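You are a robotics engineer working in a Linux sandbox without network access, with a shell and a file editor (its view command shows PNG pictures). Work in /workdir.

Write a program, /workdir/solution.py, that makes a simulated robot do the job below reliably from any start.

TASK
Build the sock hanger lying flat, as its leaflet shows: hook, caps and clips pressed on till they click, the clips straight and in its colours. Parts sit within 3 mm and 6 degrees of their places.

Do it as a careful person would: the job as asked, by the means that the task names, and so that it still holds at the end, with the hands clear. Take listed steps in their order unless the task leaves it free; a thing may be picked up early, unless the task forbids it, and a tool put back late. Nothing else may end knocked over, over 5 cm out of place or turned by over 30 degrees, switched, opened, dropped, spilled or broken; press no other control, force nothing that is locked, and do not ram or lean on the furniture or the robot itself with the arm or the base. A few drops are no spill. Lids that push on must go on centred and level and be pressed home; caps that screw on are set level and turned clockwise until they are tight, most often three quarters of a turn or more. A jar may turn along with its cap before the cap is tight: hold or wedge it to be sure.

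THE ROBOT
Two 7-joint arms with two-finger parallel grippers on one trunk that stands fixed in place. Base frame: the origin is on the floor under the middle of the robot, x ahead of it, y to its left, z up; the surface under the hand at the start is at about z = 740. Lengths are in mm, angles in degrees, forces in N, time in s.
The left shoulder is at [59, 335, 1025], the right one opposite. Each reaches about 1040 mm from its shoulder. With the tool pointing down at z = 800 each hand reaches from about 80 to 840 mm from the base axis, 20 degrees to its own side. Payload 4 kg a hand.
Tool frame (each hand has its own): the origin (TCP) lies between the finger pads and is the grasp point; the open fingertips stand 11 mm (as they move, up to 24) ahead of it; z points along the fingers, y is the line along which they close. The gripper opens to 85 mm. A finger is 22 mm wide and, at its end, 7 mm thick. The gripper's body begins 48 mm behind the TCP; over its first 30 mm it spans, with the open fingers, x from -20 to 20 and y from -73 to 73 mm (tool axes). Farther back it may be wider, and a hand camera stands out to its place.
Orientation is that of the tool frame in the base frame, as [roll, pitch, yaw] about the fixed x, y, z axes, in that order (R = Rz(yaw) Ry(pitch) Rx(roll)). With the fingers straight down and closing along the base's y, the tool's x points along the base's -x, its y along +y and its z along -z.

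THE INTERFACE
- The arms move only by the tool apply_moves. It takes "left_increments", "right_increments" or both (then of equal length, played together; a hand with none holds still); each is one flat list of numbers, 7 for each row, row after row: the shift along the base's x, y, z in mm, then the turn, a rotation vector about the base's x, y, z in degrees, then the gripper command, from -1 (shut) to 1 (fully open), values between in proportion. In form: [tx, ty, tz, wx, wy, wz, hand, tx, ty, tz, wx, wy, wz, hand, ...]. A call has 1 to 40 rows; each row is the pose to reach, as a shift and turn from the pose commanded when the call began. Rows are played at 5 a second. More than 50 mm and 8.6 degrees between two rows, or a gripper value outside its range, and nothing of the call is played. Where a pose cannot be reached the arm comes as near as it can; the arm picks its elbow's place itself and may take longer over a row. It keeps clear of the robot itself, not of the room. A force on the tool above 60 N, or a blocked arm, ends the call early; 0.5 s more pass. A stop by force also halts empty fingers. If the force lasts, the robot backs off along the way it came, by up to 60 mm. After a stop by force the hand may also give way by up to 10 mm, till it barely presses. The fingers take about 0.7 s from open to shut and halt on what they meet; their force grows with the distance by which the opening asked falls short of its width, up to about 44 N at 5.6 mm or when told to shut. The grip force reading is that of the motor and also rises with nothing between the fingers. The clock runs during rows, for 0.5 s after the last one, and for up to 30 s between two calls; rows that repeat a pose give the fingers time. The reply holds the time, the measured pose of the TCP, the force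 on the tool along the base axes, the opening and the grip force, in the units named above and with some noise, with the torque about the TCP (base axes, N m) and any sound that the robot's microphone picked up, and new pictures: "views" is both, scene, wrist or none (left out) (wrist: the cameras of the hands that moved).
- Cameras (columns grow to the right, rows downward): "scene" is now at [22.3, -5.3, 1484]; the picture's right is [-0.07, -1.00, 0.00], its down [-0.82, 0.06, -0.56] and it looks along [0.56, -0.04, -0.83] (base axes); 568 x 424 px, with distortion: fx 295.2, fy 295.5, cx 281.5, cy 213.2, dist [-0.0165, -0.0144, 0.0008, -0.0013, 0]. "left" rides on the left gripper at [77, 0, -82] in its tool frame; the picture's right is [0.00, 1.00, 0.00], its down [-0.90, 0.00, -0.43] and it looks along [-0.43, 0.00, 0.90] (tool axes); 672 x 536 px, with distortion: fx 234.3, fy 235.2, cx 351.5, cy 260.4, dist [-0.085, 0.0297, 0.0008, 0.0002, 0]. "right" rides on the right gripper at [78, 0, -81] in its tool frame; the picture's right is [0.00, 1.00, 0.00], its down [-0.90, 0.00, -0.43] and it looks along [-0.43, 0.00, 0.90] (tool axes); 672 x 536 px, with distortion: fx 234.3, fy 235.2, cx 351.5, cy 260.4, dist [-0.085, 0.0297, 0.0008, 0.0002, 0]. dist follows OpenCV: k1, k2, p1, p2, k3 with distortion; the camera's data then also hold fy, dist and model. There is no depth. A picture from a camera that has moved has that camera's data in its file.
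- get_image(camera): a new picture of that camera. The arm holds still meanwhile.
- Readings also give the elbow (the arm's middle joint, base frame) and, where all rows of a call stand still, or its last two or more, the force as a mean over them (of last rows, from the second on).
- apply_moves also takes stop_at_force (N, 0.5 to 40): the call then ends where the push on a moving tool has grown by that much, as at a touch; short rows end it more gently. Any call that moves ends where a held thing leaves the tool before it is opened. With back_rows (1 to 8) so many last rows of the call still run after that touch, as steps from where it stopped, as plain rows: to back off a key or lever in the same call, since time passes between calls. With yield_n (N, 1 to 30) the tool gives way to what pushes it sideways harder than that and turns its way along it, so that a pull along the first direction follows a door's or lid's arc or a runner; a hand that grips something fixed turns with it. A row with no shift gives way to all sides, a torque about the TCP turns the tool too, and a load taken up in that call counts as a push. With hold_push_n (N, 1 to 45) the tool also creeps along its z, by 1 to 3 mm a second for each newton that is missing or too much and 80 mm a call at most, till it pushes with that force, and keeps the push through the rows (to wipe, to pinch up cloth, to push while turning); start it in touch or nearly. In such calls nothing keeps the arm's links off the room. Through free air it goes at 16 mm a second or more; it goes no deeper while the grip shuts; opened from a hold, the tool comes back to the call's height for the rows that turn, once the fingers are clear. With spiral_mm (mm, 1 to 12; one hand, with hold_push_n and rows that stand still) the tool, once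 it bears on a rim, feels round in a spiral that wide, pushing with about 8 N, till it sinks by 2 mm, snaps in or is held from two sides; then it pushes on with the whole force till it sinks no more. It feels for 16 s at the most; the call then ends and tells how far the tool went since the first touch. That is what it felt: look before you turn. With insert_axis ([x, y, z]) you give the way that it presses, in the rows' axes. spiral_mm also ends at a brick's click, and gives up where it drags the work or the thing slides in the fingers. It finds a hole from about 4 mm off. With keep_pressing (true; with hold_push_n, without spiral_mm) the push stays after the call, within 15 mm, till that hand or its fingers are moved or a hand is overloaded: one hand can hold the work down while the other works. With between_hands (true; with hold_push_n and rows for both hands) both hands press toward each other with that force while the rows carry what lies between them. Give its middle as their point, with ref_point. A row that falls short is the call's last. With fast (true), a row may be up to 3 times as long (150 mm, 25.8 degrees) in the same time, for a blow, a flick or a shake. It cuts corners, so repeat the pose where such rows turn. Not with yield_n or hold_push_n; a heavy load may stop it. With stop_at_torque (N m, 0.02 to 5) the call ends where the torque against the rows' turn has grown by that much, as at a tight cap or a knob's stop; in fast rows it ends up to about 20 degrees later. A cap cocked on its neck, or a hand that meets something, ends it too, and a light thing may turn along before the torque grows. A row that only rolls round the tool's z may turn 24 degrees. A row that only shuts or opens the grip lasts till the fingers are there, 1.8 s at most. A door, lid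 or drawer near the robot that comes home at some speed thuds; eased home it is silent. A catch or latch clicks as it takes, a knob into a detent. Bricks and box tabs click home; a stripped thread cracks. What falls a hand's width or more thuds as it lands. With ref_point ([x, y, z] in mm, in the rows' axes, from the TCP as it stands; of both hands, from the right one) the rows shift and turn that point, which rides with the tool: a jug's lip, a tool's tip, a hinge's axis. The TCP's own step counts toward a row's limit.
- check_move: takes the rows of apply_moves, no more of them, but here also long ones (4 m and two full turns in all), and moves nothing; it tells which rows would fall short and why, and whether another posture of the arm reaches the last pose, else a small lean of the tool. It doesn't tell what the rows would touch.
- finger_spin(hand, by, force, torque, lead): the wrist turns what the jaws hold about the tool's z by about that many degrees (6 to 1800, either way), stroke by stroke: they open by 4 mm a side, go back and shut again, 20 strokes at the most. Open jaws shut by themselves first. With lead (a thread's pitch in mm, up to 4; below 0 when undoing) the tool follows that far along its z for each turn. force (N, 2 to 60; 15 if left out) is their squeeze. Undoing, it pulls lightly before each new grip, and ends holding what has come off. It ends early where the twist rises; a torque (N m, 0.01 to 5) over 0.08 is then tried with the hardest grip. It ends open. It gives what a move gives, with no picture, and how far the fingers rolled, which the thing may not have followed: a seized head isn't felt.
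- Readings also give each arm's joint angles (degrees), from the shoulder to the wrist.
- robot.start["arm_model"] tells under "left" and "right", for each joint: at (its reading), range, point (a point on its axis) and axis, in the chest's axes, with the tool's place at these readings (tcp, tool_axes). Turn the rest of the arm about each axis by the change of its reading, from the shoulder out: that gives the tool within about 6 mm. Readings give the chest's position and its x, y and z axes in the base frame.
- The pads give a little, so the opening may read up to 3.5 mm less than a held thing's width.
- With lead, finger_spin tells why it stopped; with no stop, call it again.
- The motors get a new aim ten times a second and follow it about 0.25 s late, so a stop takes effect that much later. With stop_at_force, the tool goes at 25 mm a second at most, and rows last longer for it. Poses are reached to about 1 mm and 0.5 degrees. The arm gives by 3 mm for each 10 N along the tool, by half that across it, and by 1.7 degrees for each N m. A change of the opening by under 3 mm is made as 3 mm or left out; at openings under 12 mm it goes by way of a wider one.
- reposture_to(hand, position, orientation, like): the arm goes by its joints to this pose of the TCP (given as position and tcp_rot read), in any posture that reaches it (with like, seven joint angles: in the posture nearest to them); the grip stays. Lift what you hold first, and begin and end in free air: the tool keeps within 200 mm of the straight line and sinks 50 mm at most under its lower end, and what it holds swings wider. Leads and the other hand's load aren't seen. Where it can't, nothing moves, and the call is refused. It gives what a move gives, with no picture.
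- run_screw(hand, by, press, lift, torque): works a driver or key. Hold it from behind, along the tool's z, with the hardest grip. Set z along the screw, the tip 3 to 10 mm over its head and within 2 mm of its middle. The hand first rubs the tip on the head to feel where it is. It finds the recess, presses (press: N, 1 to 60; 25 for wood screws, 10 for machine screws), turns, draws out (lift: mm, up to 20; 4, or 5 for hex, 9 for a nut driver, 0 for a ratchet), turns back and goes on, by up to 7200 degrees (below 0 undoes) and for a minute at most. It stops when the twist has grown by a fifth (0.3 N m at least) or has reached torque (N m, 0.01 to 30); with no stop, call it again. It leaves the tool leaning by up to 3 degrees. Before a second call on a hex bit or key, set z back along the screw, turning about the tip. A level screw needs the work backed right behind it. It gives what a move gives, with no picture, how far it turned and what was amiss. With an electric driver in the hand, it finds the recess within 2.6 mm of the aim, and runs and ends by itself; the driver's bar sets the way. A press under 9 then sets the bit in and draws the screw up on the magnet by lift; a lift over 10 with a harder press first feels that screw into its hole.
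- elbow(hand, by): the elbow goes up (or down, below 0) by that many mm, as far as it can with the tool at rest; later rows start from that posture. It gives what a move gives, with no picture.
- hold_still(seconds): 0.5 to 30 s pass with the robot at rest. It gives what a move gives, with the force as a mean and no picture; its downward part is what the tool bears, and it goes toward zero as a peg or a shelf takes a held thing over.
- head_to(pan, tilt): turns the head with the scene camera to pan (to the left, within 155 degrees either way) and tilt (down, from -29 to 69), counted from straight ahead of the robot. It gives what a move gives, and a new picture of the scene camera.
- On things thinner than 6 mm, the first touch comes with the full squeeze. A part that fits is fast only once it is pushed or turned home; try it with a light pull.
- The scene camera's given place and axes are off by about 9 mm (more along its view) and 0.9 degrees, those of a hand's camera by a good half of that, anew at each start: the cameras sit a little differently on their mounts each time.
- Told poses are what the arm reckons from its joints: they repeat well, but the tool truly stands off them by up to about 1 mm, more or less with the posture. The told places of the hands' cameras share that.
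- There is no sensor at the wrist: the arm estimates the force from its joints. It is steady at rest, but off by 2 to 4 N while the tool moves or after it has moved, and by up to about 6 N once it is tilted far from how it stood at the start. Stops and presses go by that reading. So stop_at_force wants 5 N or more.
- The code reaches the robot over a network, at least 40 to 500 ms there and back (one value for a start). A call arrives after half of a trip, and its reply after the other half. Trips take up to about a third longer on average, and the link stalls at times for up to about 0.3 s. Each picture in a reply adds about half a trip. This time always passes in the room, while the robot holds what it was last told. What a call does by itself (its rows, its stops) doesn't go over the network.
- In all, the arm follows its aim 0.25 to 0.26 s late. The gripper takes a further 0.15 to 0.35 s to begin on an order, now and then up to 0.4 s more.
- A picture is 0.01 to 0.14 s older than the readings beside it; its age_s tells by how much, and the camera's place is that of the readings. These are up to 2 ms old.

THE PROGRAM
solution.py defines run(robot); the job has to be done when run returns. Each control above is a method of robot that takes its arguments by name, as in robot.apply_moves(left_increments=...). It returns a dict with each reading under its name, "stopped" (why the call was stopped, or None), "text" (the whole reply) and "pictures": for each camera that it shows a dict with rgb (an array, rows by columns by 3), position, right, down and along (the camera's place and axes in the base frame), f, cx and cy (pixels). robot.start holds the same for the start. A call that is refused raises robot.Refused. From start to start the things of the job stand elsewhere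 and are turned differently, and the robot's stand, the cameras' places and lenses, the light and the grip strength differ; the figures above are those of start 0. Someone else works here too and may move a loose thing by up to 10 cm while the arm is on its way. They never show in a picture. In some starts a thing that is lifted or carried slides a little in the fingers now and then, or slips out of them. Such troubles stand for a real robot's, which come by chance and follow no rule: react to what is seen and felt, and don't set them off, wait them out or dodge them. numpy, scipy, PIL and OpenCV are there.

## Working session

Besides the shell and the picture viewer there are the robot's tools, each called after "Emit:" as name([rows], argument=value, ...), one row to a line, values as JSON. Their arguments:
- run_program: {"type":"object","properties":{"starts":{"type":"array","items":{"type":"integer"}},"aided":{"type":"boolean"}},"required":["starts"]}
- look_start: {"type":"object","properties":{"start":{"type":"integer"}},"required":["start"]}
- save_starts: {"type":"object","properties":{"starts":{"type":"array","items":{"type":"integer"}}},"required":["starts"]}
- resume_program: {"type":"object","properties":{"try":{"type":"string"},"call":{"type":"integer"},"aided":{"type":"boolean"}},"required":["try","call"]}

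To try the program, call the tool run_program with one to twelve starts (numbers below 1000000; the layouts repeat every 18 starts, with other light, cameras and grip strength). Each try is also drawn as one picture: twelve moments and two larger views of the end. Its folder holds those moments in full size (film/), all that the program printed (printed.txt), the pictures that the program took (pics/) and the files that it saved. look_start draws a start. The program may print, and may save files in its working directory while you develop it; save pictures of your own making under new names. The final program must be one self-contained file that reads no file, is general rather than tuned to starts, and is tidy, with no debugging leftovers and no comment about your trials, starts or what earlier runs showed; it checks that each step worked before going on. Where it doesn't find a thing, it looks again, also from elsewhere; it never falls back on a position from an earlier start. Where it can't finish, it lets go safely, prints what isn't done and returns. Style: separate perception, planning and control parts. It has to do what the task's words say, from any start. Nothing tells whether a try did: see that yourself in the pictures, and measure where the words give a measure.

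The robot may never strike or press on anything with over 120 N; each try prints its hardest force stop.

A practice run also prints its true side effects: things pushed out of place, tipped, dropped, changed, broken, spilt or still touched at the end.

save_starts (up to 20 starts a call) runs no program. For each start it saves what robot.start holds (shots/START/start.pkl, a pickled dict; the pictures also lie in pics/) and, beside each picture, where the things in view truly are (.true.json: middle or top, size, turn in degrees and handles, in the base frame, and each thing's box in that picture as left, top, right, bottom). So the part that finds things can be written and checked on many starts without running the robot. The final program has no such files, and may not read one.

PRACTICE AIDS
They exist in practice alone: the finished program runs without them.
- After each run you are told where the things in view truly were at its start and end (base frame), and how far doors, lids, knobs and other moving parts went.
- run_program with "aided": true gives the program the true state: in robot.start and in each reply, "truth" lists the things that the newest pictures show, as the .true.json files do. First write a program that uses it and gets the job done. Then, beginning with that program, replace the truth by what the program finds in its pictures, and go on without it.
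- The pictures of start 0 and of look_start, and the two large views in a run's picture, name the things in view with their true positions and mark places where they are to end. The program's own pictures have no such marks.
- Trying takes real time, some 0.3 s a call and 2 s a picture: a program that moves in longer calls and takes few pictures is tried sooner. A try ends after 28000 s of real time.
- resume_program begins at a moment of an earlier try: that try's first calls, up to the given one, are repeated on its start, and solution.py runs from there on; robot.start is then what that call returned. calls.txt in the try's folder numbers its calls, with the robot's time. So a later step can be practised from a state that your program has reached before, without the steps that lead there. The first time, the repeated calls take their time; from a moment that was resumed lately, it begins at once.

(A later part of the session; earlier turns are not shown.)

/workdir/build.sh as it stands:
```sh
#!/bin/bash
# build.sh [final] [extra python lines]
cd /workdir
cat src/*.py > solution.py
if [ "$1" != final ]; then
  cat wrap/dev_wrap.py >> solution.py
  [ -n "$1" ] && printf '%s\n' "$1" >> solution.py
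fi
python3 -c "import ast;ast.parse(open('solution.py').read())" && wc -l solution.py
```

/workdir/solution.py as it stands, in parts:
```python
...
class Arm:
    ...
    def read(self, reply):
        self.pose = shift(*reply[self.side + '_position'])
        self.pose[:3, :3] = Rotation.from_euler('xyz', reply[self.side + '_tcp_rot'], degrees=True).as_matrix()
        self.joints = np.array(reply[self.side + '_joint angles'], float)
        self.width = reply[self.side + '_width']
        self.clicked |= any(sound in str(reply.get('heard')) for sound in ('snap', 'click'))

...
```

```bash
cd /workdir && ./sm 039_start67; cp -r src src_bak3; cat src/20_view.py src/24_layout.py
```

```text
18:teal bar r3 [506 -65 769 h-1 t139] [y-91 p-0 r-20] w20 o46) -> [540 -32 761 h-30 t35]
50:teal bar r0 [535 -30 h-30] [y59 p8 r-0] w27 o53) -> [542 -116 h-0]
80:grey link r0 [750 -0 h116] [y-63 p20 r-0] w12 o38) -> [705 76 h-0]
103:grey link r0 [705 75 h-0] [y-0 p12 r-0] w12 o28) -> <the left link>
144:grey link r0 [719 -541 h64] [y64 p8 r-0] w12 o38) -> [705 -535 h-0]
167:grey link r0 [706 -535 h-0] [y-0 p12 r-0] w12 o28) -> <the right link>
205:!! TROUBLE the job makes no headway
209:END 105 calls 401 s; cpu 17


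# ======================================================================================
# Perception: pictures, colours and outlines
# ======================================================================================

WOOD_TINT = np.array([0.20, 0.0, -0.35])  # log of the board's red and blue over its green
CONTRASTS = {  # the mix of red, green and blue in which a colour stands out from its surroundings
    'red': (1.0, -1.2, 0.0), 'yellow': (0.0, 0.75, -1.0), 'blue': (-0.8, 0.0, 1.0), 'teal': (-1.0, 1.0, 0.0),
    'white': (0.0, 0.0, 0.7), 'black': (-0.4, -0.5, 0.0), 'lit teal': (-1.0, 1.0, 0.0)}
FACE_COLOURS = {'frame': 'white', 'bar': 'lit teal'}
HUES = CLIP_COLOURS + ('teal', 'wood')  # these show in the shade too


def ramp(value, middle, width):
    return np.clip((value - middle) / width + 0.5, 0, 1)


def sample(image, pixels):
    pixels = np.asarray(pixels, np.float32)
    return cv2.remap(image, pixels[..., 0], pixels[..., 1], cv2.INTER_LINEAR, borderMode=cv2.BORDER_REPLICATE)


def grown(mask, by):
    kernel = cv2.getStructuringElement(cv2.MORPH_ELLIPSE, (2 * abs(by) + 1,) * 2)
    return (cv2.dilate if by > 0 else cv2.erode)(mask.astype(np.uint8), kernel) > 0


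@dataclass
class Camera:
    """What is learnt about a hand's camera: how it really sits, and its colour cast."""
    mount: np.ndarray = field(default_factory=lambda: np.eye(4))
    cast: np.ndarray = field(default_factory=lambda: np.zeros(3))
    calibrated: bool = False


class View:
    """A hand camera's picture, with the lens and the hand that took it."""

    def __init__(self, picture, camera, tool, width):
        self.rgb, self.camera, self.tool, self.width = np.asarray(picture['rgb']), camera, tool, width
        axes = np.array([picture['right'], picture['down'], picture['along']], float).T
        self.told = shift(*picture['position'])
        self.told[:3, :3] = Rotation.from_matrix(axes).as_matrix()
        self.lens = np.array([[picture['f'], 0, picture['cx']],
                              [0, picture.get('fy', picture['f']), picture['cy']], [0, 0, 1]], float)
        self.distortion = np.array(picture.get('dist', np.zeros(5)), float)
        self.known = {}

    @property
    def pose(self):
        return self.told @ self.camera.mount

    def project(self, local):
        """The pixels of points given in the camera's own axes."""
        x, y = np.moveaxis(local[..., :2] / np.maximum(local[..., 2:], 1.0), -1, 0)
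        k1, k2, p1, p2, k3 = self.distortion
        square = np.minimum(x * x + y * y, 4.0)
        radial = 1 + square * (k1 + square * (k2 + square * k3))
        bent = np.stack([x * radial + 2 * p1 * x * y + p2 * (square + 2 * x * x),
                         y * radial + 2 * p2 * x * y + p1 * (square + 2 * y * y)], -1)
        return np.clip(bent * np.diag(self.lens)[:2] + self.lens[:2, 2], -3000, 3000)

    def pixels(self, points):
        return self.project(apply(inverse(self.pose), points))

    def rays(self, pixels):
        plane = cv2.undistortPointsIter(np.array(pixels, float).reshape(-1, 1, 2), self.lens, self.distortion,
                                        None, None, (3, 12, 1e-6)).reshape(-1, 2)
        return np.c_[plane, np.ones(len(plane))]

    def on_level(self, pixels, z):
        """The points at height z that are seen at these pixels."""
        rays = self.rays(pixels) @ self.pose[:3, :3].T
        return self.pose[:3, 3] + rays * (z - self.pose[2, 3]) / np.minimum(rays[:, 2:], -0.05)

    def draw(self, shape, local, zoom=1):
        """A shape's mask at a pose in the camera's axes, and its top left pixel; zoomed masks are cropped."""
        points, ends = apply(local, np.vstack(shape)), np.cumsum([len(solid) for solid in shape])
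        corners, size = self.project(points), np.array(self.rgb.shape[1::-1])
        low = np.clip(np.floor(corners.min(0)) - 2, -4, size) if zoom > 1 else np.zeros(2)
        high = np.clip(np.ceil(corners.max(0)) + 3, low + 1, size + 4) if zoom > 1 else size
        mask = np.zeros((zoom * (high - low)).astype(int)[::-1], np.uint8)
        corners = np.round((corners - low) * zoom * 16).astype(np.int32)
        for first, last, depth in zip([0, *ends], ends, np.minimum.reduceat(points[:, 2], [0, *ends[:-1]])):
            if depth > 5:
                cv2.fillConvexPoly(mask, cv2.convexHull(corners[first:last]), 1, cv2.LINE_8, 4)
        return mask, low

    def mask(self, shape, pose):
        return self.draw(shape, inverse(self.pose) @ pose)[0] > 0

    def silhouette(self, parts, margin=4):
        solids = [apply(part.pose, solid) for part in parts for solid in SHAPES[part.kind]]
        return grown(self.mask(solids, np.eye(4)), margin) if solids else np.zeros(self.rgb.shape[:2], bool)

    def share(self, part):
        """How much of a part is in free view."""
        return float(sample(self.clear, self.pixels(apply(part.pose, CLOUDS[part.kind][None, ::7]))).mean())

    def outline(self, shape, local):
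        """Points on a shape's outline: their pixels, outward normals and places on the shape."""
        zoom, span = 4, 6
        mask, corner = self.draw(shape, local, zoom)
        loops = [loop[:, 0] / zoom + corner for loop in cv2.findContours(mask, cv2.RETR_LIST, cv2.CHAIN_APPROX_NONE)[0]
                 if len(loop) > 5 * span]
        if not loops:
            return np.zeros((0, 2)), np.zeros((0, 2)), np.zeros((0, 3))
        pixels = np.vstack([(sum(np.roll(loop, i, 0) for i in range(-2, 3)) / 5)[::span] for loop in loops])
        along = np.vstack([(np.roll(loop, -span, 0) - np.roll(loop, span, 0))[::span] for loop in loops])
        normals = along[:, ::-1] * [-1, 1] / (np.linalg.norm(along, axis=1)[:, None] + 1e-9)
        corners = apply(local, np.vstack(shape))
        depths = corners[cKDTree(self.project(corners)).query(pixels)[1], 2:]
        return pixels, normals, apply(inverse(local), self.rays(pixels) * depths)

    def remembered(self, name, compute):
        key = name, self.camera.calibrated, self.camera.cast.tobytes()
            self.known[key] = compute()

    @property
    def clear(self):
        """The pixels that the hand doesn't hide."""
        def compute():
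            clear = ~grown(self.mask(hand_shape(self.width), self.tool), 1 if self.camera.calibrated else 24)
            clear[[0, 1, -2, -1]] = clear[:, [0, 1, -2, -1]] = False
            return clear.astype(np.uint8)
        return self.remembered('clear', compute)

    @property
    def logs(self):
        """The log of red, green and blue, without the camera's cast."""
        return self.remembered('logs', lambda: np.log(cv2.GaussianBlur(self.rgb.astype(np.float32), (0, 0), 0.7) + 8)
                               - self.camera.cast.astype(np.float32))

    def matte(self, colour):
        """How surely each pixel has a colour, from 0 to 1."""
        def compute():
            light = self.logs[..., 1]
            red, blue = self.logs[..., 0] - light, self.logs[..., 2] - light
            if colour == 'white':
                small = cv2.resize(light * 40, None, fx=0.25, fy=0.25, interpolation=cv2.INTER_AREA).astype(np.uint8)
                light = light - cv2.resize(cv2.medianBlur(small, 21), light.shape[::-1]) / np.float32(40)
            return {
                'red': lambda: ramp(red + 0.5 * blue, 0.22, 0.2),
                'yellow': lambda: np.minimum(ramp(-blue - 1.7 * red, 0.15, 0.14), ramp(red - 0.5 * blue, 0.25, 0.08)),
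                'blue': lambda: ramp(blue, 0.05, 0.12),
                'teal': lambda: np.minimum(ramp(-red - 0.5 * blue, 0.2, 0.16), ramp(0.02, blue, 0.06)),
                'wood': lambda: np.minimum(ramp(-blue, 0.235, 0.08), ramp(0.32, red, 0.04)),
                'neutral': lambda: np.minimum(ramp(0.21, np.abs(blue), 0.08), ramp(0.2, np.abs(red), 0.08)),
                'white': lambda: np.minimum(self.matte('neutral'), ramp(light, 0.1, 0.1)),
                'grey': lambda: np.maximum(0, 1 - self.matte('wood') - self.matte('coloured')),
                'coloured': lambda: sum(self.matte(colour) for colour in CLIP_COLOURS + ('teal',)),
            }[colour]().astype(np.float32)
        return self.remembered(colour, compute)

    def contrast(self, colour):
        def compute():
            light = cv2.GaussianBlur(self.rgb[..., 1].astype(np.float32), (0, 0), 15) + 20
            return np.exp(self.logs) @ np.float32(CONTRASTS[colour]) / light
        return self.remembered(colour + ' contrast', compute)

    def edges(self, colour, pixels, normals, reach):
        """How far out along each normal the edge of a thing of this colour lies, and how plain it is."""
        steps = np.arange(-2 * reach - 4, 2 * reach + 5) / 2
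        lines = pixels[:, None] + normals[:, None] * steps[:, None]
        if colour == 'grey':
            profile, grey = sample(self.logs, lines), sample(self.matte('grey'), lines)
            drop = np.where(grey.min(1, keepdims=True) < 0.3, grey[:, :-4] - grey[:, 4:],
                            np.linalg.norm(profile[:, :-4] - profile[:, 4:], axis=2) * 2)
        else:
            profile = sample(self.matte(colour) if reach > 2 and colour in HUES else self.contrast(colour), lines)
            drop = (profile[:, :-4] - profile[:, 4:] + profile[:, 1:-3] - profile[:, 3:-1]) * 1.5
        steps, rows = steps[2:-2], np.arange(len(pixels))
        best = np.argmax((drop * np.exp(-0.5 * (steps / reach) ** 2))[:, 1:-1], axis=1) + 1
        for _ in range(2):
            best = np.clip(best + np.argmax([drop[rows, best + i] for i in (-1, 0, 1)], 0) - 1, 1, len(steps) - 2)
        before, peak, after = (drop[rows, best + i] for i in (-1, 0, 1))
        offsets = steps[best] + np.clip((before - after) / np.minimum(before - 2 * peak + after, -1e-6), -1, 1) / 4
        return offsets, ramp(peak, 0.16, 0.2)

    def shows(self, pixels, normals, hidden=None):
        """Which outline points have a free view to both sides."""
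        clear = self.clear if hidden is None else self.clear * ~hidden
        return sample(clear, pixels[:, None] + normals[:, None] * np.array([-1.5, 2.5])[:, None]).min(1) > 0


def align(targets, local_pose, spread, reaches):
    """Finds the parameters at which a thing's outline lies on the edges in the pictures.

    Each target is a view, a shape, its colour and the pixels that hide it. local_pose(parameters, view) is the
    thing's pose in that camera's axes, spread tells how far from zero each parameter may be, and reaches how many
    pixels each pass searches. Also returns the share of the outline that was found.
    """
    count = len(spread)
    spread = np.append(spread, 0.15)  # the last parameter is by how many pixels blur swells the shape
    parameters, found = np.zeros(count + 1), 0.0
    for reach in reaches:
        slopes, offsets, weights = [], [], []
        for view, shape, colour, hidden in targets:
            local = local_pose(parameters[:count], view)
            pixels, normals, points = view.outline(shape, local)
            shown = view.shows(pixels, normals, hidden) if len(pixels) else np.zeros(0, bool)
            if shown.sum() < 8:
                continue
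            pixels, normals, points = pixels[shown], normals[shown], points[shown]
            offset, weight = view.edges(colour, pixels + parameters[count] * normals, normals, reach)
            base = view.project(apply(local, points))
            moved = [view.project(apply(local_pose(parameters[:count] + step, view), points)) - base
                     for step in np.eye(count) * 0.05]
            slopes.append(np.c_[(np.array(moved) * normals).sum(2).T / 0.05, np.ones(len(points))])
            offsets.append(offset)
            weights.append(weight)
        if not slopes:
            return parameters[:count], 0.0
        slopes, offsets, weights = np.vstack(slopes), np.hstack(offsets), np.hstack(weights)
        step = np.zeros(count + 1)
        for scale in np.array([1.0, 0.5, 0.3, 0.25, 0.25]) * reach:
            trust = weights / (1 + ((offsets - slopes @ step) / scale) ** 2)
            step = np.linalg.solve(slopes.T @ (slopes * trust[:, None]) + np.diag(spread ** -2.0),
                                   slopes.T @ (trust * offsets) - parameters / spread ** 2)
        parameters = parameters + step
        found = float(np.mean(weights * np.exp(-0.5 * (offsets - slopes @ step) ** 2)))
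    return parameters[:count], found


def fit(targets, pose, pivot, spread, reaches):
    """Shifts and turns a pose onto the pictures. The six spreads are along and about the pivot's axes."""
    free = np.flatnonzero(spread)

    def posed(parameters):
        motion = np.zeros(6)
        motion[free] = parameters
        return pivot @ shift(*motion[:3]) @ turn(*motion[3:]) @ inverse(pivot) @ pose

    parameters, found = align(targets, lambda parameters, view: inverse(view.pose) @ posed(parameters),
                              np.array(spread)[free], reaches)
    return posed(parameters), found


def calibrate(views, frame):
    """Finds how a camera really sits on its hand from its views of the frame, and with that the frame's pose."""
    camera, first = views[0].camera, views[0].camera.mount

    def posed(parameters):
        return (first @ shift(*parameters[:3]) @ turn(*parameters[3:6]),
                frame @ shift(*parameters[6:9]) @ turn(z=parameters[9]))

    def local_pose(parameters, view):
        mount, pose = posed(parameters)
        return inverse(view.told @ mount) @ pose

    parameters, found = align([(view, FACES['frame'], 'white', None) for view in views], local_pose,
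                              [8, 8, 8, 1, 1, 1, 20, 20, 8, 5], [20, 14, 10, 6, 4, 2, 2])
    camera.mount, frame = posed(parameters)
    return frame, found


# ======================================================================================
# Perception: the board, the frame and the leaflet
# ======================================================================================

class TopView:
    """A level grid onto which pictures are laid, to be searched for shapes."""

    def __init__(self, centre, half_size, step):
        self.step = step
        axes = [c + step * np.arange(-(half // step), half // step + 1) for c, half in zip(centre[:2], half_size)]
        self.points = np.stack(np.meshgrid(*axes, [centre[2]], indexing='ij'), -1)[:, :, 0]

    def lay(self, view, image):
        """The image on the grid, and where the view is free."""
        pixels = view.pixels(self.points)
        return sample(image, pixels), sample(view.clear, pixels) > 0

    def mosaic(self, views, colour):
        """From -1 where the views agree that the colour is absent to 1 where it is there."""
        laid = [self.lay(view, 2 * view.matte(colour) - 1) for view in views]
        return np.float32(sum(image * seen for image, seen in laid) / np.maximum(sum(seen for _, seen in laid), 1))

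    def stencil(self, shape, pose, margin):
        """A shape's footprint around the middle of a square with a margin."""
        solids = [apply(pose, solid)[:, 1::-1] / self.step for solid in shape]
        half = int(np.linalg.norm(np.vstack(solids), axis=1).max() + margin / self.step) + 1
        mask = np.zeros((8 * half + 4,) * 2, np.uint8)
        for solid in solids:
            cv2.fillConvexPoly(mask, cv2.convexHull(np.round((solid + half) * 4 + 1.5).astype(np.int32)), 1)
        return cv2.resize(np.float32(mask), None, fx=0.25, fy=0.25, interpolation=cv2.INTER_AREA)

    def search(self, evidence, shape, pose, yaws, rim):
        """The x, y and yaw at which the shape is most plainly filled and its rim empty, and how plainly."""
        inside = self.stencil(shape, pose, rim)
        outside = grown(inside > 0.5, round(rim / self.step)) * (1 - inside)
        template = np.float32(inside / inside.sum() - outside / outside.sum()) / 2
        best = (-1.0,)
        for yaw in yaws:
            scores = cv2.filter2D(evidence, -1, rotated(template, yaw), borderType=cv2.BORDER_CONSTANT)
            index = np.unravel_index(np.argmax(scores), scores.shape)
            best = max(best, (float(scores[index]), *self.points[index][:2], yaw))
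        return best[1:], best[0]


def rotated(template, yaw):
    middle = (len(template) - 1) / 2
    return cv2.warpAffine(template, cv2.getRotationMatrix2D((middle, middle), float(yaw), 1), template.shape[:2])


def level_fit(views, shape, colour, pose, reaches):
    return fit([(view, shape, colour, None) for view in views], pose, pose, [20, 20, 0, 0, 0, 5], reaches)


def find_board(views):
    """The middle of the wooden board's top, or None."""
    level = TABLE_HEIGHT + BOARD_THICKNESS
    grid = TopView((600, 0, level), (400, 760), 8)
    (x, y, yaw), score = grid.search(grid.mosaic(views, 'wood'), BOARD, np.eye(4), np.arange(-15, 16, 3), 32)
    return level_fit(views, BOARD, 'wood', shift(x, y, level) @ turn(z=yaw), [14, 8, 4])[0] if score > 0.4 else None


def find_rim(views, board):
    """How much of the table lies before the board: it ends where the picture darkens along its whole width."""
    back, across = np.meshgrid(np.arange(4.0, 120.0), np.arange(-480, 480, 8.0), indexing='ij')
    points = apply(board, np.stack([-BOARD_DEPTH / 2 - back, across, 0 * back - BOARD_THICKNESS], -1))
    steps = []
    for view in views:
        pixels = view.pixels(points)
        logs, seen = sample(view.logs, pixels), sample(view.clear, pixels) > 0
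        steps.append(np.where(seen[:-4] & seen[4:], np.tanh(5 * (logs[:-4] - logs[4:])[..., 2]), 0))
    return float(back[2 + np.argmax(np.hstack(steps).sum(1)), 0])


def measure_cast(view, board):
    """A camera's colour cast, from its view of the board."""
    logs, seen = TopView(place_of(board), (140, 400), 6).lay(view, view.logs)
    return view.camera.cast + np.median(logs[seen] - logs[seen][:, 1:2], axis=0) - WOOD_TINT


def find_rail(views, board, kind, colour, yaws=range(0, 360, 4)):
    """The pose of the frame or the bar as it lies the right way up on the board, or None."""
    grid = TopView(place_of(board) + RAIL_HEIGHT * UP, (180, 440), 3)
    best = (0.3, None)
    for view in views:
        (x, y, yaw), score = grid.search(grid.mosaic([view], colour), FACES[kind], np.eye(4), yaws, 9)
        if score > best[0]:
            guess = shift(x, y, board[2, 3]) @ turn(z=yaw)
            best = score, level_fit([view], FACES[kind], FACE_COLOURS[kind], guess, [8, 4, 2])[0]
    return best[1]


def on_leaflet(across, up):
    """Points of the paper in the leaflet's axes: across runs to the reader's right from the middle."""
    across, up = np.broadcast_arrays(across, up)
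    lean = np.radians(LEAFLET_LEAN)
    return np.stack([up * np.sin(lean), -across, up * np.cos(lean)], -1)


PAPER = [on_leaflet([x, x, x + 30, x + 30], [y, y + 33, y, y + 33])
         for x in np.arange(-LEAFLET_WIDTH / 2, LEAFLET_WIDTH / 2, 30) for y in np.arange(0, LEAFLET_HEIGHT, 33)]
LEAFLET_STAND = [tile * [1, 1.04, height] for tile in PAPER for height in (0, 0.33, 0.66, 1)]


def find_leaflet(view, board):
    """The middle of the leaflet's lower edge, where the bright paper meets the table, or None."""
    half, along, up = LEAFLET_WIDTH / 2, np.linspace(-190, 190, 16), np.linspace(15, 120, 8)
    inner = np.vstack([on_leaflet(along, 5), on_leaflet(half - 7, up), on_leaflet(7 - half, up)])
    outer = np.vstack([on_leaflet(along, -7), on_leaflet(half + 7, up), on_leaflet(-7 - half, up)])
    light = cv2.GaussianBlur(view.logs[..., 1], (0, 0), 1.5)
    offsets = TopView((BOARD_DEPTH / 2 + 105, 0, -BOARD_THICKNESS), (80, 240), 5).points.reshape(-1, 1, 3)
    best = (0.4, None)
    for yaw in np.arange(-24, 24.1, 1.5):
        pixels = [view.pixels(apply(board, offsets + apply(turn(z=yaw), points))) for points in (inner, outer)]
        seen = sample(view.clear, pixels[0]) * sample(view.clear, pixels[1])
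        scores = (seen * np.tanh(4 * (sample(light, pixels[0]) - sample(light, pixels[1])))).mean(1)
        if scores.max() > best[0]:
            best = scores.max(), board @ shift(*offsets[np.argmax(scores), 0]) @ turn(z=yaw)
    if best[1] is None:
        return None
    return level_fit([view], PAPER, 'white', best[1], [8, 4, 3])[0]


PLAN_MIDDLE, PLAN_ROWS, PLAN_SCALE = 102.0, (41.5, 17.5), 0.2374  # the leaflet's drawing "from above"


def read_colours(view, leaflet):
    """The colours of the frame's and the bar's clips from left to right, or None."""
    step, reach = 0.5, 14.0
    across, up = np.meshgrid(PLAN_MIDDLE + np.arange(-55, 55, step), np.arange(-8, 66, step))
    pixels = view.pixels(apply(leaflet, on_leaflet(across, up)))
    logs = sample(view.logs, pixels)
    logs = (logs - np.median(logs, axis=(0, 1))) * sample(view.clear, pixels)[..., None]
    strokes = cv2.blur(logs, (int(2.5 / step), int(9 / step)))
    tints = np.stack([strokes[..., 0] - strokes[..., 1], strokes[..., 2] - strokes[..., 1]], -1)
    rows = np.round((np.repeat(PLAN_ROWS, 6) - up[0, 0]) / step).astype(int)
    columns = np.round((PLAN_MIDDLE - PLAN_SCALE * np.tile(CLIP_PINS, 2) - across[0, 0]) / step).astype(int)
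    dark, gap = -strokes[..., 1], round(PLAN_SCALE * CLIP_PINS[2] / step)
    shifts = itertools.product(range(-int(8 / step), int(8 / step)), range(-int(reach / step), int(reach / step)))
    down, right = max(shifts, key=lambda s: np.sum(
        2 * dark[rows + s[0], columns + s[1]] - dark[rows + s[0], columns + s[1] + gap]
        - dark[rows + s[0], columns + s[1] - gap] + 4 * np.linalg.norm(tints[rows + s[0], columns + s[1]], axis=1)))
    matches = tints[rows + down, columns + right] @ np.array([[1.0, 0.0], [0.1, -1.0], [-0.6, 0.8]]).T
    ranked = np.sort(matches, axis=1)
    if (ranked[:, 2] - ranked[:, 1]).min() < 0.06:
        return None
    colours = [CLIP_COLOURS[i] for i in np.argmax(matches, axis=1)]
    return colours[:6], colours[6:]
```

```bash
cd /workdir && cat src/26_find.py src/30_scene.py
```

```text
# ======================================================================================
# Perception: the parts
# ======================================================================================

ROOM_ROUND_WORK = 14.0  # that the fingers need


class Relief:
    """The height of the table, the board and some parts, on a 1 mm grid."""
    CORNER, SIZE = np.array([100, -900]), (1000, 1800)

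    def __init__(self, board, rim, parts=()):
        self.board, self.rim = board, rim
        self.heights = np.full(self.SIZE, board[2, 3] - BOARD_THICKNESS, np.float32)
        solids = [apply(board, box(-BOARD_DEPTH / 2, BOARD_DEPTH / 2, -BOARD_WIDTH / 2, BOARD_WIDTH / 2, 0, 0)[0])]
        solids += [apply(part.pose, solid) for part in parts for solid in SHAPES[part.kind]]
        for solid in sorted(solids, key=lambda solid: solid[:, 2].max()):
            corners = np.round((solid[:, :2] - self.CORNER)[:, ::-1] * 16).astype(np.int32)
            cv2.fillConvexPoly(self.heights, cv2.convexHull(corners), float(solid[:, 2].max()), cv2.LINE_8, 4)

    def look_up(self, grid, points):
        index = np.clip(np.round(points[..., :2] - self.CORNER).astype(int), 0, np.array(self.SIZE) - 1)
        return grid[index[..., 0], index[..., 1]]

    def at(self, points):
        return self.look_up(self.heights, points)

    @cached_property
    def footing(self):
        return cv2.erode(self.heights, np.ones((3, 3)))

    @cached_property
    def spaces(self):
        level = self.board[2, 3]
        bare = (np.abs(self.heights - level) < 0.01) | (np.abs(self.heights - level + BOARD_THICKNESS) < 0.01)
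        return cv2.distanceTransform(np.uint8(bare), cv2.DIST_L2, 3)

    def space(self, points):
        """The level distance to the nearest part."""
        return self.look_up(self.spaces, points)

    def crowds(self, part):
        return self.space(apply(part.pose, CLOUDS[part.kind][::5])).min() < ROOM_ROUND_WORK

    def beyond_board(self, points):
        """How far points lie outside the board's edge: below zero if they are over the board."""
        x, y, _ = np.moveaxis(np.abs(apply(inverse(self.board), points)), -1, 0)
        return np.maximum(x - BOARD_DEPTH / 2, y - BOARD_WIDTH / 2)

    def bears(self, part):
        """Whether a part lies wholly over the board."""
        return self.beyond_board(apply(part.pose, HULLS[part.kind])).max() < 0

    def on_table(self, points):
        x, y, _ = np.moveaxis(apply(inverse(self.board), points), -1, 0)
        return (-self.rim < x + BOARD_DEPTH / 2) & (x < BOARD_DEPTH / 2 + 200) & (abs(y) < TABLE_WIDTH / 2 - 25)

    def settle(self, kind, rest, x, y, yaw):
        """The pose in which a part comes to lie lowest with its middle over x, y."""
        pose = lying(kind, rest, x, y, yaw, 0.0)
        middle, points = apply(pose, MIDDLES[kind]), apply(pose, CLOUDS[kind])
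        under = self.look_up(self.footing, middle + 0.9 * (points - middle))  # what barely overlaps an edge slips off
        if np.ptp(under) == 0:
            return shift(z=under[0]) @ pose
        slopes = np.linspace(-0.45, 0.45, 31)
        slopes = np.array(list(itertools.product(slopes, slopes)), np.float32)
        bearing = points[:, 2] < points[:, 2].min() + 11
        arms = np.float32(apply(turn(z=-yaw), points - middle)[bearing, :2])
        lifts = (np.float32(under - points[:, 2])[bearing] - slopes @ arms.T).max(1)
        best = np.argmin(lifts + np.linalg.norm(slopes, axis=1))
        tilt = apply(turn(z=yaw), np.degrees(np.arctan([slopes[best, 1], -slopes[best, 0], 0])))
        return shift(z=lifts[best]) @ turned_about(pose, middle, tilt)


def telling(view, relief, colour, hidden):
    """The pixels at which a colour would show. Grey does so only against the board."""
    clear = (view.clear > 0) & ~hidden
    if colour == 'grey':
        clear &= view.remembered('board', lambda: grown(view.mask(BOARD, relief.board), -3))
    return clear


def refit(view, relief, part, reaches, hidden):
    """The part as it lies according to this view, scored by its outline and its colour."""
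    colour, pose, found = part.colour, part.pose, 0.0
    for reach in reaches:
        pivot = shift(*apply(pose, MIDDLES[part.kind]))
        spin = 0 if part.kind == 'cap' and part.rest != 1 else 15
        pose, found = fit([(view, SHAPES[part.kind], colour, hidden)], pose, pivot, [8, 8, 0, 0, 0, spin], [reach])
        if reach > 2:
            part = replace(part, pose=pose)
            pose = relief.settle(part.kind, part.rest, *part.middle[:2], part.yaw)
    inside = view.mask(SHAPES[part.kind], pose)
    if (inside & (view.clear > 0) & ~hidden).sum() < 0.3 * inside.sum() + 10:
        return replace(part, pose=pose, score=0.0)
    if colour == 'black':
        return replace(part, pose=pose, score=found)
    clear = telling(view, relief, colour, hidden)
    filled, spilt = (view.matte(colour)[area & clear] for area in (inside, grown(inside, 6) & ~inside))
    return replace(part, pose=pose, score=(found + (filled.sum() + 16) / (len(filled) + 20)) / 2
                   - spilt.sum() / (len(spilt) + 20))


def best_fit(view, relief, guesses, hidden):
    """The one of several guesses at a part that matches the view best."""
    guesses = sorted((refit(view, relief, guess, [8, 5], hidden) for guess in guesses), key=lambda part: -part.score)
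    guesses = [refit(view, relief, guess, [3, 2, 2], hidden) for guess in guesses[:4]]
    return max(guesses, key=lambda part: part.score + (0.04 if part.rest == 0 else 0))


def patches(mask, least):
    """The pixels of each patch in a mask."""
    count, labels, stats, _ = cv2.connectedComponentsWithStats(mask.astype(np.uint8))
    return [np.argwhere(labels == i)[:, ::-1] for i in range(1, count) if stats[i, cv2.CC_STAT_AREA] >= least]


def seems_upside_down(view, upright, flipped, hidden):
    """Whether a part that was fitted both ways up really lies upside down."""
    def light(part, x, y, z=0.0):
        return sample(view.logs.max(2), view.pixels(apply(part.pose, np.stack(np.broadcast_arrays(x, y, z), -1))))

    if flipped.kind == 'cap':  # its hole is darker than its rim
        points = np.outer([2.2, 3.0, 5.0, 6.0], np.exp(1j * np.radians(np.arange(0, 360, 15))))
        circles = light(flipped, points.real, points.imag)
        return np.median(circles[2:].mean(0) - circles[:2].min(0)) > 0.45
    if flipped.kind == 'clip':  # its stem lies in the shade of its wings
        along = np.linspace(-38, -29, 7)
        stem, *wings = light(flipped, along, np.outer([0, 1, -1], np.interp(along, (-44, -13), (4.7, 7.35)))).mean(1)
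        return min(wings) - stem > 0.25
    if flipped.kind == 'bar':  # where its pins should stand, it looks as it does between them
        x, y, _ = TopView((0, 0, 0), (3.6, 4), 1.2).points.reshape(-1, 3).T
        at, *beside = (light(upright, x, y + CLIP_PINS[:, None] + aside, RAIL_HEIGHT + 1) for aside in (0, 14, -14))
        return np.median((at - np.mean(beside, 0)).std(1)) < 0.035
    target = view, SHAPES['link'], 'grey', hidden  # a link's eyes are then raised, so they seem farther apart
    pose = fit([target], flipped.pose, shift(*flipped.middle), [3, 3, 10, 0, 0, 3], [5, 5, 3, 2])[0]
    return pose[2, 3] > flipped.pose[2, 3] - 1


def which_way_up(view, relief, part, hidden):
    """Settles whether a part that isn't on its side is upright or upside down, which its outline hardly tells."""
    last = len(RESTS[part.kind]) - 1
    if part.kind == 'hook' or 0 < part.rest < last:
        return part

    def fitted(rest):
        guess = replace(part, pose=relief.settle(part.kind, rest, *part.middle[:2], part.yaw), rest=rest)
        return part if rest == part.rest else refit(view, relief, guess, [5, 3, 2], hidden)

    upright, flipped = fitted(0), fitted(last)
    return flipped if seems_upside_down(view, upright, flipped, hidden) else upright


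def match_patch(view, relief, kind, colour, evidence, grid, hidden):
    """The part that best explains a patch of colour."""
    guesses, yaws = [], np.arange(0, 360, 3 if kind == 'bar' else 8)
    for rest in range(len(RESTS[kind])):
        flat = lying(kind, rest, 0, 0, 0, 0)
        if rest == 0 or kind == 'hook':
            axis = grid.search(evidence, SHAPES[kind], flat, yaws, 8)[0][2]
        for yaw in (axis,) if kind == 'hook' or (kind == 'link' and rest != 1) else (axis, axis + 180):
            place = grid.search(evidence, SHAPES[kind], flat, yaw + yaws[:5] - yaws[2], 8)[0]
            guesses.append(Part(kind, colour, relief.settle(kind, rest, *place), rest))
    return which_way_up(view, relief, best_fit(view, relief, guesses, hidden), hidden)


def find_by_colour(view, relief, colour, wanted, hidden):
    """The clips, the hook and the bar, or the links on the board, at the places that are wanted."""
    level, parts = relief.board[2, 3] + 6, []
    clear = telling(view, relief, colour, hidden)
    mask = (view.matte(colour) > 0.5) & clear
    queue = patches(grown(grown(mask, 1), -1), 60)
    while queue:
        pixels = queue.pop()
        points = view.on_level(pixels[::3], level)
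        centre, sides, _ = cv2.minAreaRect(np.float32(points[:, :2]))
        centre, length = np.r_[centre, level], max(sides)
        if not 45 < length < 420 or not relief.on_table(centre) or not wanted(points).any():
            continue
        kind = {'teal': 'bar' if length > 150 else 'hook', 'grey': 'link'}.get(colour, 'clip')
        image = -np.float32(clear)
        image[pixels[:, 1], pixels[:, 0]] = 1
        grid = TopView(centre, [length / 2 + 25] * 2, 4 if kind == 'bar' else 2)
        part = match_patch(view, relief, kind, colour, np.multiply(*grid.lay(view, image)), grid, hidden)
        if part.score > (0.55 if kind == 'link' else 0.35):
            parts.append(part)
            queue += patches((image > 0) & ~grown(view.mask(SHAPES[kind], part.pose), 3), max(60, len(pixels) // 4))
    return parts


def edge_field(image):
    """The doubled direction of the edges as complex numbers, whose length nears 1 for plain edges."""
    slopes = [cv2.Sobel(image, cv2.CV_32F, *order, scale=0.125) for order in ((0, 1), (1, 0))]
    doubled = ((slopes[0] + 1j * slopes[1]) ** 2).sum(2)
    return doubled / (np.abs(doubled) + 0.025 ** 2)


def roundness(edges, step, radii):
    """How well the edges around each point follow circles of these radii."""
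    half = int(max(radii) / step) + 2
    offsets = step * (np.arange(-half, half + 1)[:, None] + 1j * np.arange(-half, half + 1))
    kernel = sum(np.exp(-0.5 * ((np.abs(offsets) - radius) / step) ** 2) / radius for radius in radii)
    kernel = kernel * np.exp(2j * np.angle(offsets)) * (offsets != 0) / kernel.sum()
    return sum(cv2.filter2D(np.float32(part(edges)), -1, np.float32(part(kernel))) for part in (np.real, np.imag))


def plain_edges(view, relief, hidden):
    """A grid under the camera, and on it the edges that no coloured part accounts for."""
    camera = place_of(view.pose)
    height = camera[2] - relief.board[2, 3]
    grid = TopView(camera - (height - 2) * UP, [1.1 * height + 60] * 2, max(1.0, height / 240))
    logs, seen = grid.lay(view, view.logs)
    seen &= grid.lay(view, np.uint8(grown(view.matte('coloured') > 0.5, 4) | hidden))[0] == 0
    seen &= grown(relief.on_table(grid.points - 11 * UP), -4)
    seen &= np.abs(relief.beyond_board(grid.points)) > 2 + grid.step
    return grid, edge_field(logs) * seen


def find_links(view, relief, wanted, hidden):
    """The grey links. They hardly differ from the table, so there they are found by the run of their edges."""
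    links = [link for link in find_by_colour(view, relief, 'grey', wanted, hidden) if relief.bears(link)]
    hidden = hidden | view.silhouette(links)
    grid, edges = plain_edges(view, relief, hidden)
    layers = np.dstack([edges.real, edges.imag, roundness(edges, grid.step, (3.4, 9)),
                        grid.lay(view, view.matte('wood'))[0]]).astype(np.float32)

    def ahead(image, along, across=0.0):
        return np.roll(image, (round(along / grid.step), round(across / grid.step)), (0, 1))

    best, best_yaw = np.zeros(edges.shape, np.float32), np.zeros(edges.shape)
    for yaw in range(0, 180, 3):
        real, imaginary, eyes, wood = cv2.split(rotated(layers, -yaw))
        lines = -np.cos(np.radians(2 * yaw)) * real - np.sin(np.radians(2 * yaw)) * imaginary
        lines = cv2.dilate(cv2.blur(np.float32(lines), (1, int(90 / grid.step))), np.ones((1, 3)))
        lines -= 0.8 * np.maximum(np.maximum(ahead(lines, 100), ahead(lines, -100)), 0)
        eyes = cv2.dilate(eyes, np.ones((3, 3)))
        scores = (np.minimum(ahead(lines, 0, 6), ahead(lines, 0, -6)) + np.minimum(ahead(eyes, 48), ahead(eyes, -48))
                  - cv2.blur(wood, (3, int(90 / grid.step))))
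        scores = rotated(scores, yaw)
        best_yaw[scores > best] = yaw
        best = np.maximum(best, scores)
    best *= wanted(grid.points) & relief.on_table(grid.points)
    while best.max() > 0.65 and len(links) < 2:
        index = np.unravel_index(np.argmax(best), best.shape)
        guess = Part('link', 'grey', relief.settle('link', 0, *grid.points[index][:2], best_yaw[index]))
        link = best_fit(view, relief, [guess], hidden)
        links += [] if relief.bears(link) else [link]
        best[np.linalg.norm(grid.points - grid.points[index], axis=2) < 45] = 0
    return links


def find_caps(view, relief, wanted, hidden):
    """The black caps, as dark spots of their size."""
    grid, edges = plain_edges(view, relief, hidden)
    light = grid.lay(view, view.logs[..., 0])[0]
    size = int(25 / grid.step) | 1
    closed = cv2.morphologyEx(cv2.GaussianBlur(light, (0, 0), 1), cv2.MORPH_CLOSE, np.ones((size, size)))
    dark = cv2.GaussianBlur(closed - light, (0, 0), 4 / grid.step)
    scores = np.minimum(dark, 0.6) + cv2.GaussianBlur(roundness(edges, grid.step, (7.5, 9, 10.5)), (0, 0), 1)
    scores *= wanted(grid.points) & relief.on_table(grid.points)
    caps = []
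    for _ in range(6):
        if scores.max() < 0.8:
            break
        index = np.unravel_index(np.argmax(scores), scores.shape)
        x, y, _ = view.on_level(view.pixels(grid.points[index]), relief.at(grid.points[index]) + 6)[0]
        guesses = [Part('cap', 'black', lying('cap', rest, x, y, yaw, relief.at(np.array([x, y]))), rest)
                   for rest, yaw in [(0, 0), (2, 0)] + [(1, yaw) for yaw in range(0, 360, 30)]]
        cap = which_way_up(view, relief, best_fit(view, relief, guesses, hidden), hidden)
        if cap.score > 0.65 and view.matte('coloured')[view.mask(SHAPES['cap'], cap.pose)].mean() < 0.15:
            caps.append(cap)
        scores[np.linalg.norm(grid.points - grid.points[index], axis=2) < 16] = 0
    return caps


def find_held(view, part):
    """A part as it really lies between the fingers, given how it should."""
    pivot = view.tool @ shift(z=finger_reach(view.width) - 4)
    target, best = (view, SHAPES[part.kind], part.colour, None), None
    spread = [3, 0.5, 1, 0, 0, 0] if part.kind == 'cap' else [3, 0.5, 1, 0.5, 3, 2]
    for slid in (0, -6, 6):
        start = pivot @ shift(slid) @ inverse(pivot) @ part.pose
        pose, found = fit([target], start, pivot, spread, [8, 5, 3, 2, 2])
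        if best is None or found > best.score + 0.1:
            best = replace(part, pose=pose, score=found)
        if best.score > 0.7:
            break
    return best


# ======================================================================================
# Perception: what is known of the scene
# ======================================================================================

class Scene:
    """Where the board, the leaflet, the loose parts and the growing hanger are."""

    def __init__(self, board, rim, frame):
        self.board, self.rim, self.leaflet = board, rim, None
        self.frame, self.bar = Part('frame', 'white', frame), None
        self.loose, self.steps = [self.frame], []
        self.fresh = []  # the loose parts that the last picture showed closely
        self.passed_on = None  # the part that was laid down last

    @property
    def level(self):
        return self.board[2, 3]

    @property
    def slots(self):
        return [slot for step in self.steps for slot in step]

    def missing(self, kind):
        return [slot for slot in self.slots if slot.kind == kind and not slot.filled]

    def lacks(self, kind, colour=None):
        return not self.steps or any(colour in (None, slot.colour) for slot in self.missing(kind))

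    def next_slots(self):
        """The empty slots of the first step that isn't finished."""
        return next((empty for step in self.steps if (empty := [slot for slot in step if not slot.filled])), [])

    @property
    def linked(self):
        return len(self.missing('link')) < len(END_PINS)

    def slot_of(self, kind):
        return next(slot for slot in self.slots if slot.kind == kind)

    def rail(self, kind):
        return {'frame': self.frame, 'bar': self.bar}.get(kind)

    @property
    def rails(self):
        """The frame and the bar, once they have been put in their places."""
        return [self.rail(slot.kind) for slot in self.slots if slot.kind in FACES and slot.filled]

    def place(self, slot):
        return (self.board if slot.base == 'board' else self.rail(slot.base).pose) @ slot.seat

    def offset(self, rail):
        """How the frame or the bar lies in the axes of its place."""
        return inverse(self.place(self.slot_of(rail.kind))) @ rail.pose

    def askew(self, slot):
        """By how much a mounted part has swung about its pin. A link shows it by where the bar is."""
        if slot.kind != 'link' or not slot.filled:
            return slot.askew
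        x, y, _ = apply(inverse(self.frame.pose) @ self.bar.pose, [0, slot.seat[1, 3], 0])
        return np.degrees(np.arctan2(slot.seat[1, 3] - y, -x))

    def swung(self, slot):
        """The pose in which a slot's part really lies."""
        pin = [RAIL_SPACING / 2 if slot.kind == 'link' else 0, 0, 0]
        return self.place(slot) @ turned_about(np.eye(4), pin, self.askew(slot) * UP)

    def built(self):
        return [self.rail(slot.kind) or Part(slot.kind, slot.colour, self.swung(slot), slot=slot)
                for slot in self.slots if slot.filled]

    def planned(self, site=None):
        """The parts of the finished hanger: where it is being built, or with its frame at another site."""
        poses, parts = {'board': self.board}, []
        if site is None and self.slot_of('frame').filled:
            site = self.frame.pose
        for slot in self.slots:
            poses[slot.kind] = site if slot.kind == 'frame' and site is not None else poses[slot.base] @ slot.seat
            parts.append(Part(slot.kind, slot.colour, poses[slot.kind]))
        return parts

    def relief(self, parts):
        return Relief(self.board, self.rim, parts)

    def others(self, part):
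        return self.built() + [other for other in self.loose if other is not part]

    def obstacles(self, part, more=()):
        """The relief among which a part is handled; what sits on the frame goes along with that."""
        riders = [] if part is self.frame else self.built()
        return self.relief([*riders, *more, *(other for other in self.loose if other is not part)])

    def fill(self, slot, part):
        slot.filled = True
        if slot.kind == 'bar':
            self.bar = part
        if part in self.loose:
            self.loose.remove(part)

    def loosen(self, rail):
        """Counts the frame or the bar among the loose parts again."""
        self.slot_of(rail.kind).filled, self.bar = False, None if rail is self.bar else self.bar
        self.loose.append(rail)

    def take(self, part):
        self.loose.remove(part)
        self.fresh = []
        part.handled, part.misses, part.slot = part.handled + 1, 0, None

    def observe(self, view, focus, radius, held=None):
        """Brings the loose parts around a point up to date."""
        def wanted(points):
            return np.linalg.norm((points - focus)[..., :2], axis=-1) < radius

        known = self.built() + ([held] if held else [])
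        relief, found = self.relief(self.built()), []
        hidden = grown(view.mask(LEAFLET_STAND, self.leaflet), 6)
        for kind, colour in [('clip', colour) for colour in CLIP_COLOURS] + [('bar', 'teal')]:
            if self.lacks(kind, colour):
                alike = [part for part in known if part.colour == colour]
                found += find_by_colour(view, relief, colour, wanted, hidden | view.silhouette(alike))
        hidden |= view.silhouette(known + found + [self.frame] + [part for part in self.loose if not wanted(part.middle)])
        for kind, find in (('link', find_links), ('cap', find_caps)):
            if self.lacks(kind):
                found += find(view, relief, wanted, hidden)
                hidden |= view.silhouette(found)
        self.merge(view, focus, [part for part in found if view.share(part) > 0.8])

    def merge(self, view, focus, found):
        self.fresh = []
        for old in [part for part in self.loose if part is not self.frame]:
            near = [new for new in found if new.name == old.name and np.linalg.norm(new.middle - old.middle) < 30]
            close = np.linalg.norm((old.middle - focus)[:2]) < 50
            if near:
                new = min(near, key=lambda new: np.linalg.norm(new.middle - old.middle))
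                found.remove(new)
                if old.kind == 'cap' and old.handled and old.rest == new.rest == 1 and abs(wrap(new.yaw - old.yaw)) > 90:
                    new.pose = turned_about(new.pose, new.middle, 180 * UP)  # its two ends look alike from the side
                old.pose, old.rest, old.score = new.pose, new.rest, new.score
                self.fresh += [old] * bool(close)
            elif close and view.share(old) > 0.8:
                self.loose.remove(old)
        self.loose += found

    def track(self, view, rail, held=None):
        """Follows the frame or the bar as it shifts a little. Returns how well it was seen."""
        load = view.silhouette([held] if held else [], 3)
        hidden = load | view.silhouette([part for part in self.others(rail) if part is not rail], 3)
        targets = [(view, FACES[rail.kind], FACE_COLOURS[rail.kind], hidden)]
        linked = [slot.seat[1, 3] for slot in self.slots if slot.kind == 'link' and slot.filled]
        for slot in self.slots:
            if slot.kind == 'cap' and slot.base == rail.kind and slot.seat[1, 3] in linked:
                shape, colour = (SHAPES['cap'], 'black') if slot.filled else (BARE_PIN, rail.colour)
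                targets.append((view, [apply(slot.seat, solid) for solid in shape], colour, load))
        below = apply(inverse(rail.pose), place_of(view.pose))[1]
        pose, found = fit(targets, rail.pose, rail.pose @ shift(0, below), [3, 3, 1, 0, 0, 1.5], [8, 5, 3, 2, 2])
        if found > 0.5:
            rail.pose = at_height(pose, self.level)
        return found

    def work_lies_still(self, view, held=None):
        """Whether the frame and the bar lie about where they did, as far as a view shows them."""
        return all([self.track(view, rail, held) > 0.7 for rail in self.rails if view.share(rail) > 0.3])

    def seat_error(self, view, slot):
        """How a mounted part lies in the axes of its place, or None if it isn't seen there."""
        place, swivels = self.place(slot), slot.kind in ('hook', 'clip')
        spread, best, error = [1.5, 1.5, 0, 0, 0, 0 if slot.kind == 'cap' else 6], 0.4, None
        for angle in sorted(range(-63, 64, 9), key=abs) if swivels else (0,):
            start = self.swung(slot) @ turn(z=angle)
            pose, found = fit([(view, SHAPES[slot.kind], slot.colour, None)], start, start, spread, [8, 5, 3, 2, 2])
            if found > best and (angle == 0 or distance(pose, place) < 3):
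                best, error = found + 0.05, inverse(place) @ pose
            if best > 0.7:
                break
        if swivels and error is not None:
            slot.askew = heading(error)
        return error

    def lies_on_pins(self, view, slot, error):
        """Whether a link lies in its place, with the bar's pin standing up through its eye."""
        if error is None or np.hypot(*error[:2, 3]) > 3.5 or abs(heading(error)) > 4:
            return False
        pin = apply(self.place(slot) @ error, [[[-RAIL_SPACING / 2, 0, z] for z in range(7, 13)]])
        return sample(view.matte('teal'), view.pixels(pin)).mean() > 0.5

    def locate_work(self, view):
        """Finds the frame and the bar anew in a view from high up. Returns whether they were found."""
        if self.track(view, self.frame) < 0.7:
            pose = find_rail([view], self.board, 'frame', 'white')
            if pose is None:
                return False
            self.frame.pose = pose
        if self.bar and self.track(view, self.bar) < 0.7:
            if not self.linked:
                self.loosen(self.bar)
            else:
                pose = find_rail([view], self.board, 'bar', 'teal', heading(self.frame.pose) + np.arange(-30, 31, 2))
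                self.bar.pose = self.bar.pose if pose is None else pose
        return all(self.track(view, rail) > 0.6 for rail in (self.frame, self.bar) if rail)
```

```bash
cd /workdir && awk 'length>120{print FILENAME": "FNR": "$0}' src/*.py; ./build.sh final; python3 -m pyflakes solution.py 2>&1 | head; python3 - <<'E'
import re,ast,collections
s=open('/workdir/solution.py').read()
t=ast.parse(s)
names=set()
for n in ast.walk(t):
    if isinstance(n,(ast.FunctionDef,ast.ClassDef)): names.add(n.name)
    if isinstance(n,ast.Name) and isinstance(n.ctx,ast.Store) and n.id.isupper(): names.add(n.id)
    if isinstance(n,ast.Attribute) and isinstance(n.ctx,ast.Store): names.add(n.attr)
for n in sorted(names):
    if len(re.findall(r'\b'+n+r'\b',s))<2: print('unused',n)
for f in ast.walk(t):
    if isinstance(f,ast.FunctionDef):
        used={n.id for n in ast.walk(f) if isinstance(n,ast.Name) and isinstance(n.ctx,ast.Load)}
        for a in f.args.args:
            if a.arg not in used and a.arg!='self': print('unused arg',f.name,a.arg)
        for n in ast.walk(f):
            if isinstance(n,ast.Name) and isinstance(n.ctx,ast.Store) and n.id not in used and n.id!='_': print('unused local',f.name,n.id)
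E
```

```text
src/30_scene.py: 138:         hidden |= view.silhouette(known + found + [self.frame] + [part for part in self.loose if not wanted(part.middle)])
src/30_scene.py: 153:                 if old.kind == 'cap' and old.handled and old.rest == new.rest == 1 and abs(wrap(new.yaw - old.yaw)) > 90:
src/40_kinematics.py: 191:             self.known[key] = any(self.kinematics.rehearse(joints, [shift(z=rise) @ pose, pose], self.room, 4) is not None
src/44_plan.py: 439:                 if reach.allows(place @ inverse(grip), 15) and reach.allows(hover_pose(slot, place) @ inverse(grip), 25):
src/64_handler.py: 99:         """Opens the fingers a little, and draws them back and up; a finger that lies under the part slides out level."""
2705 solution.py
python3.13: No module named pyflakes
unused __iter__
unused arg by_way_of_the_board sides
```

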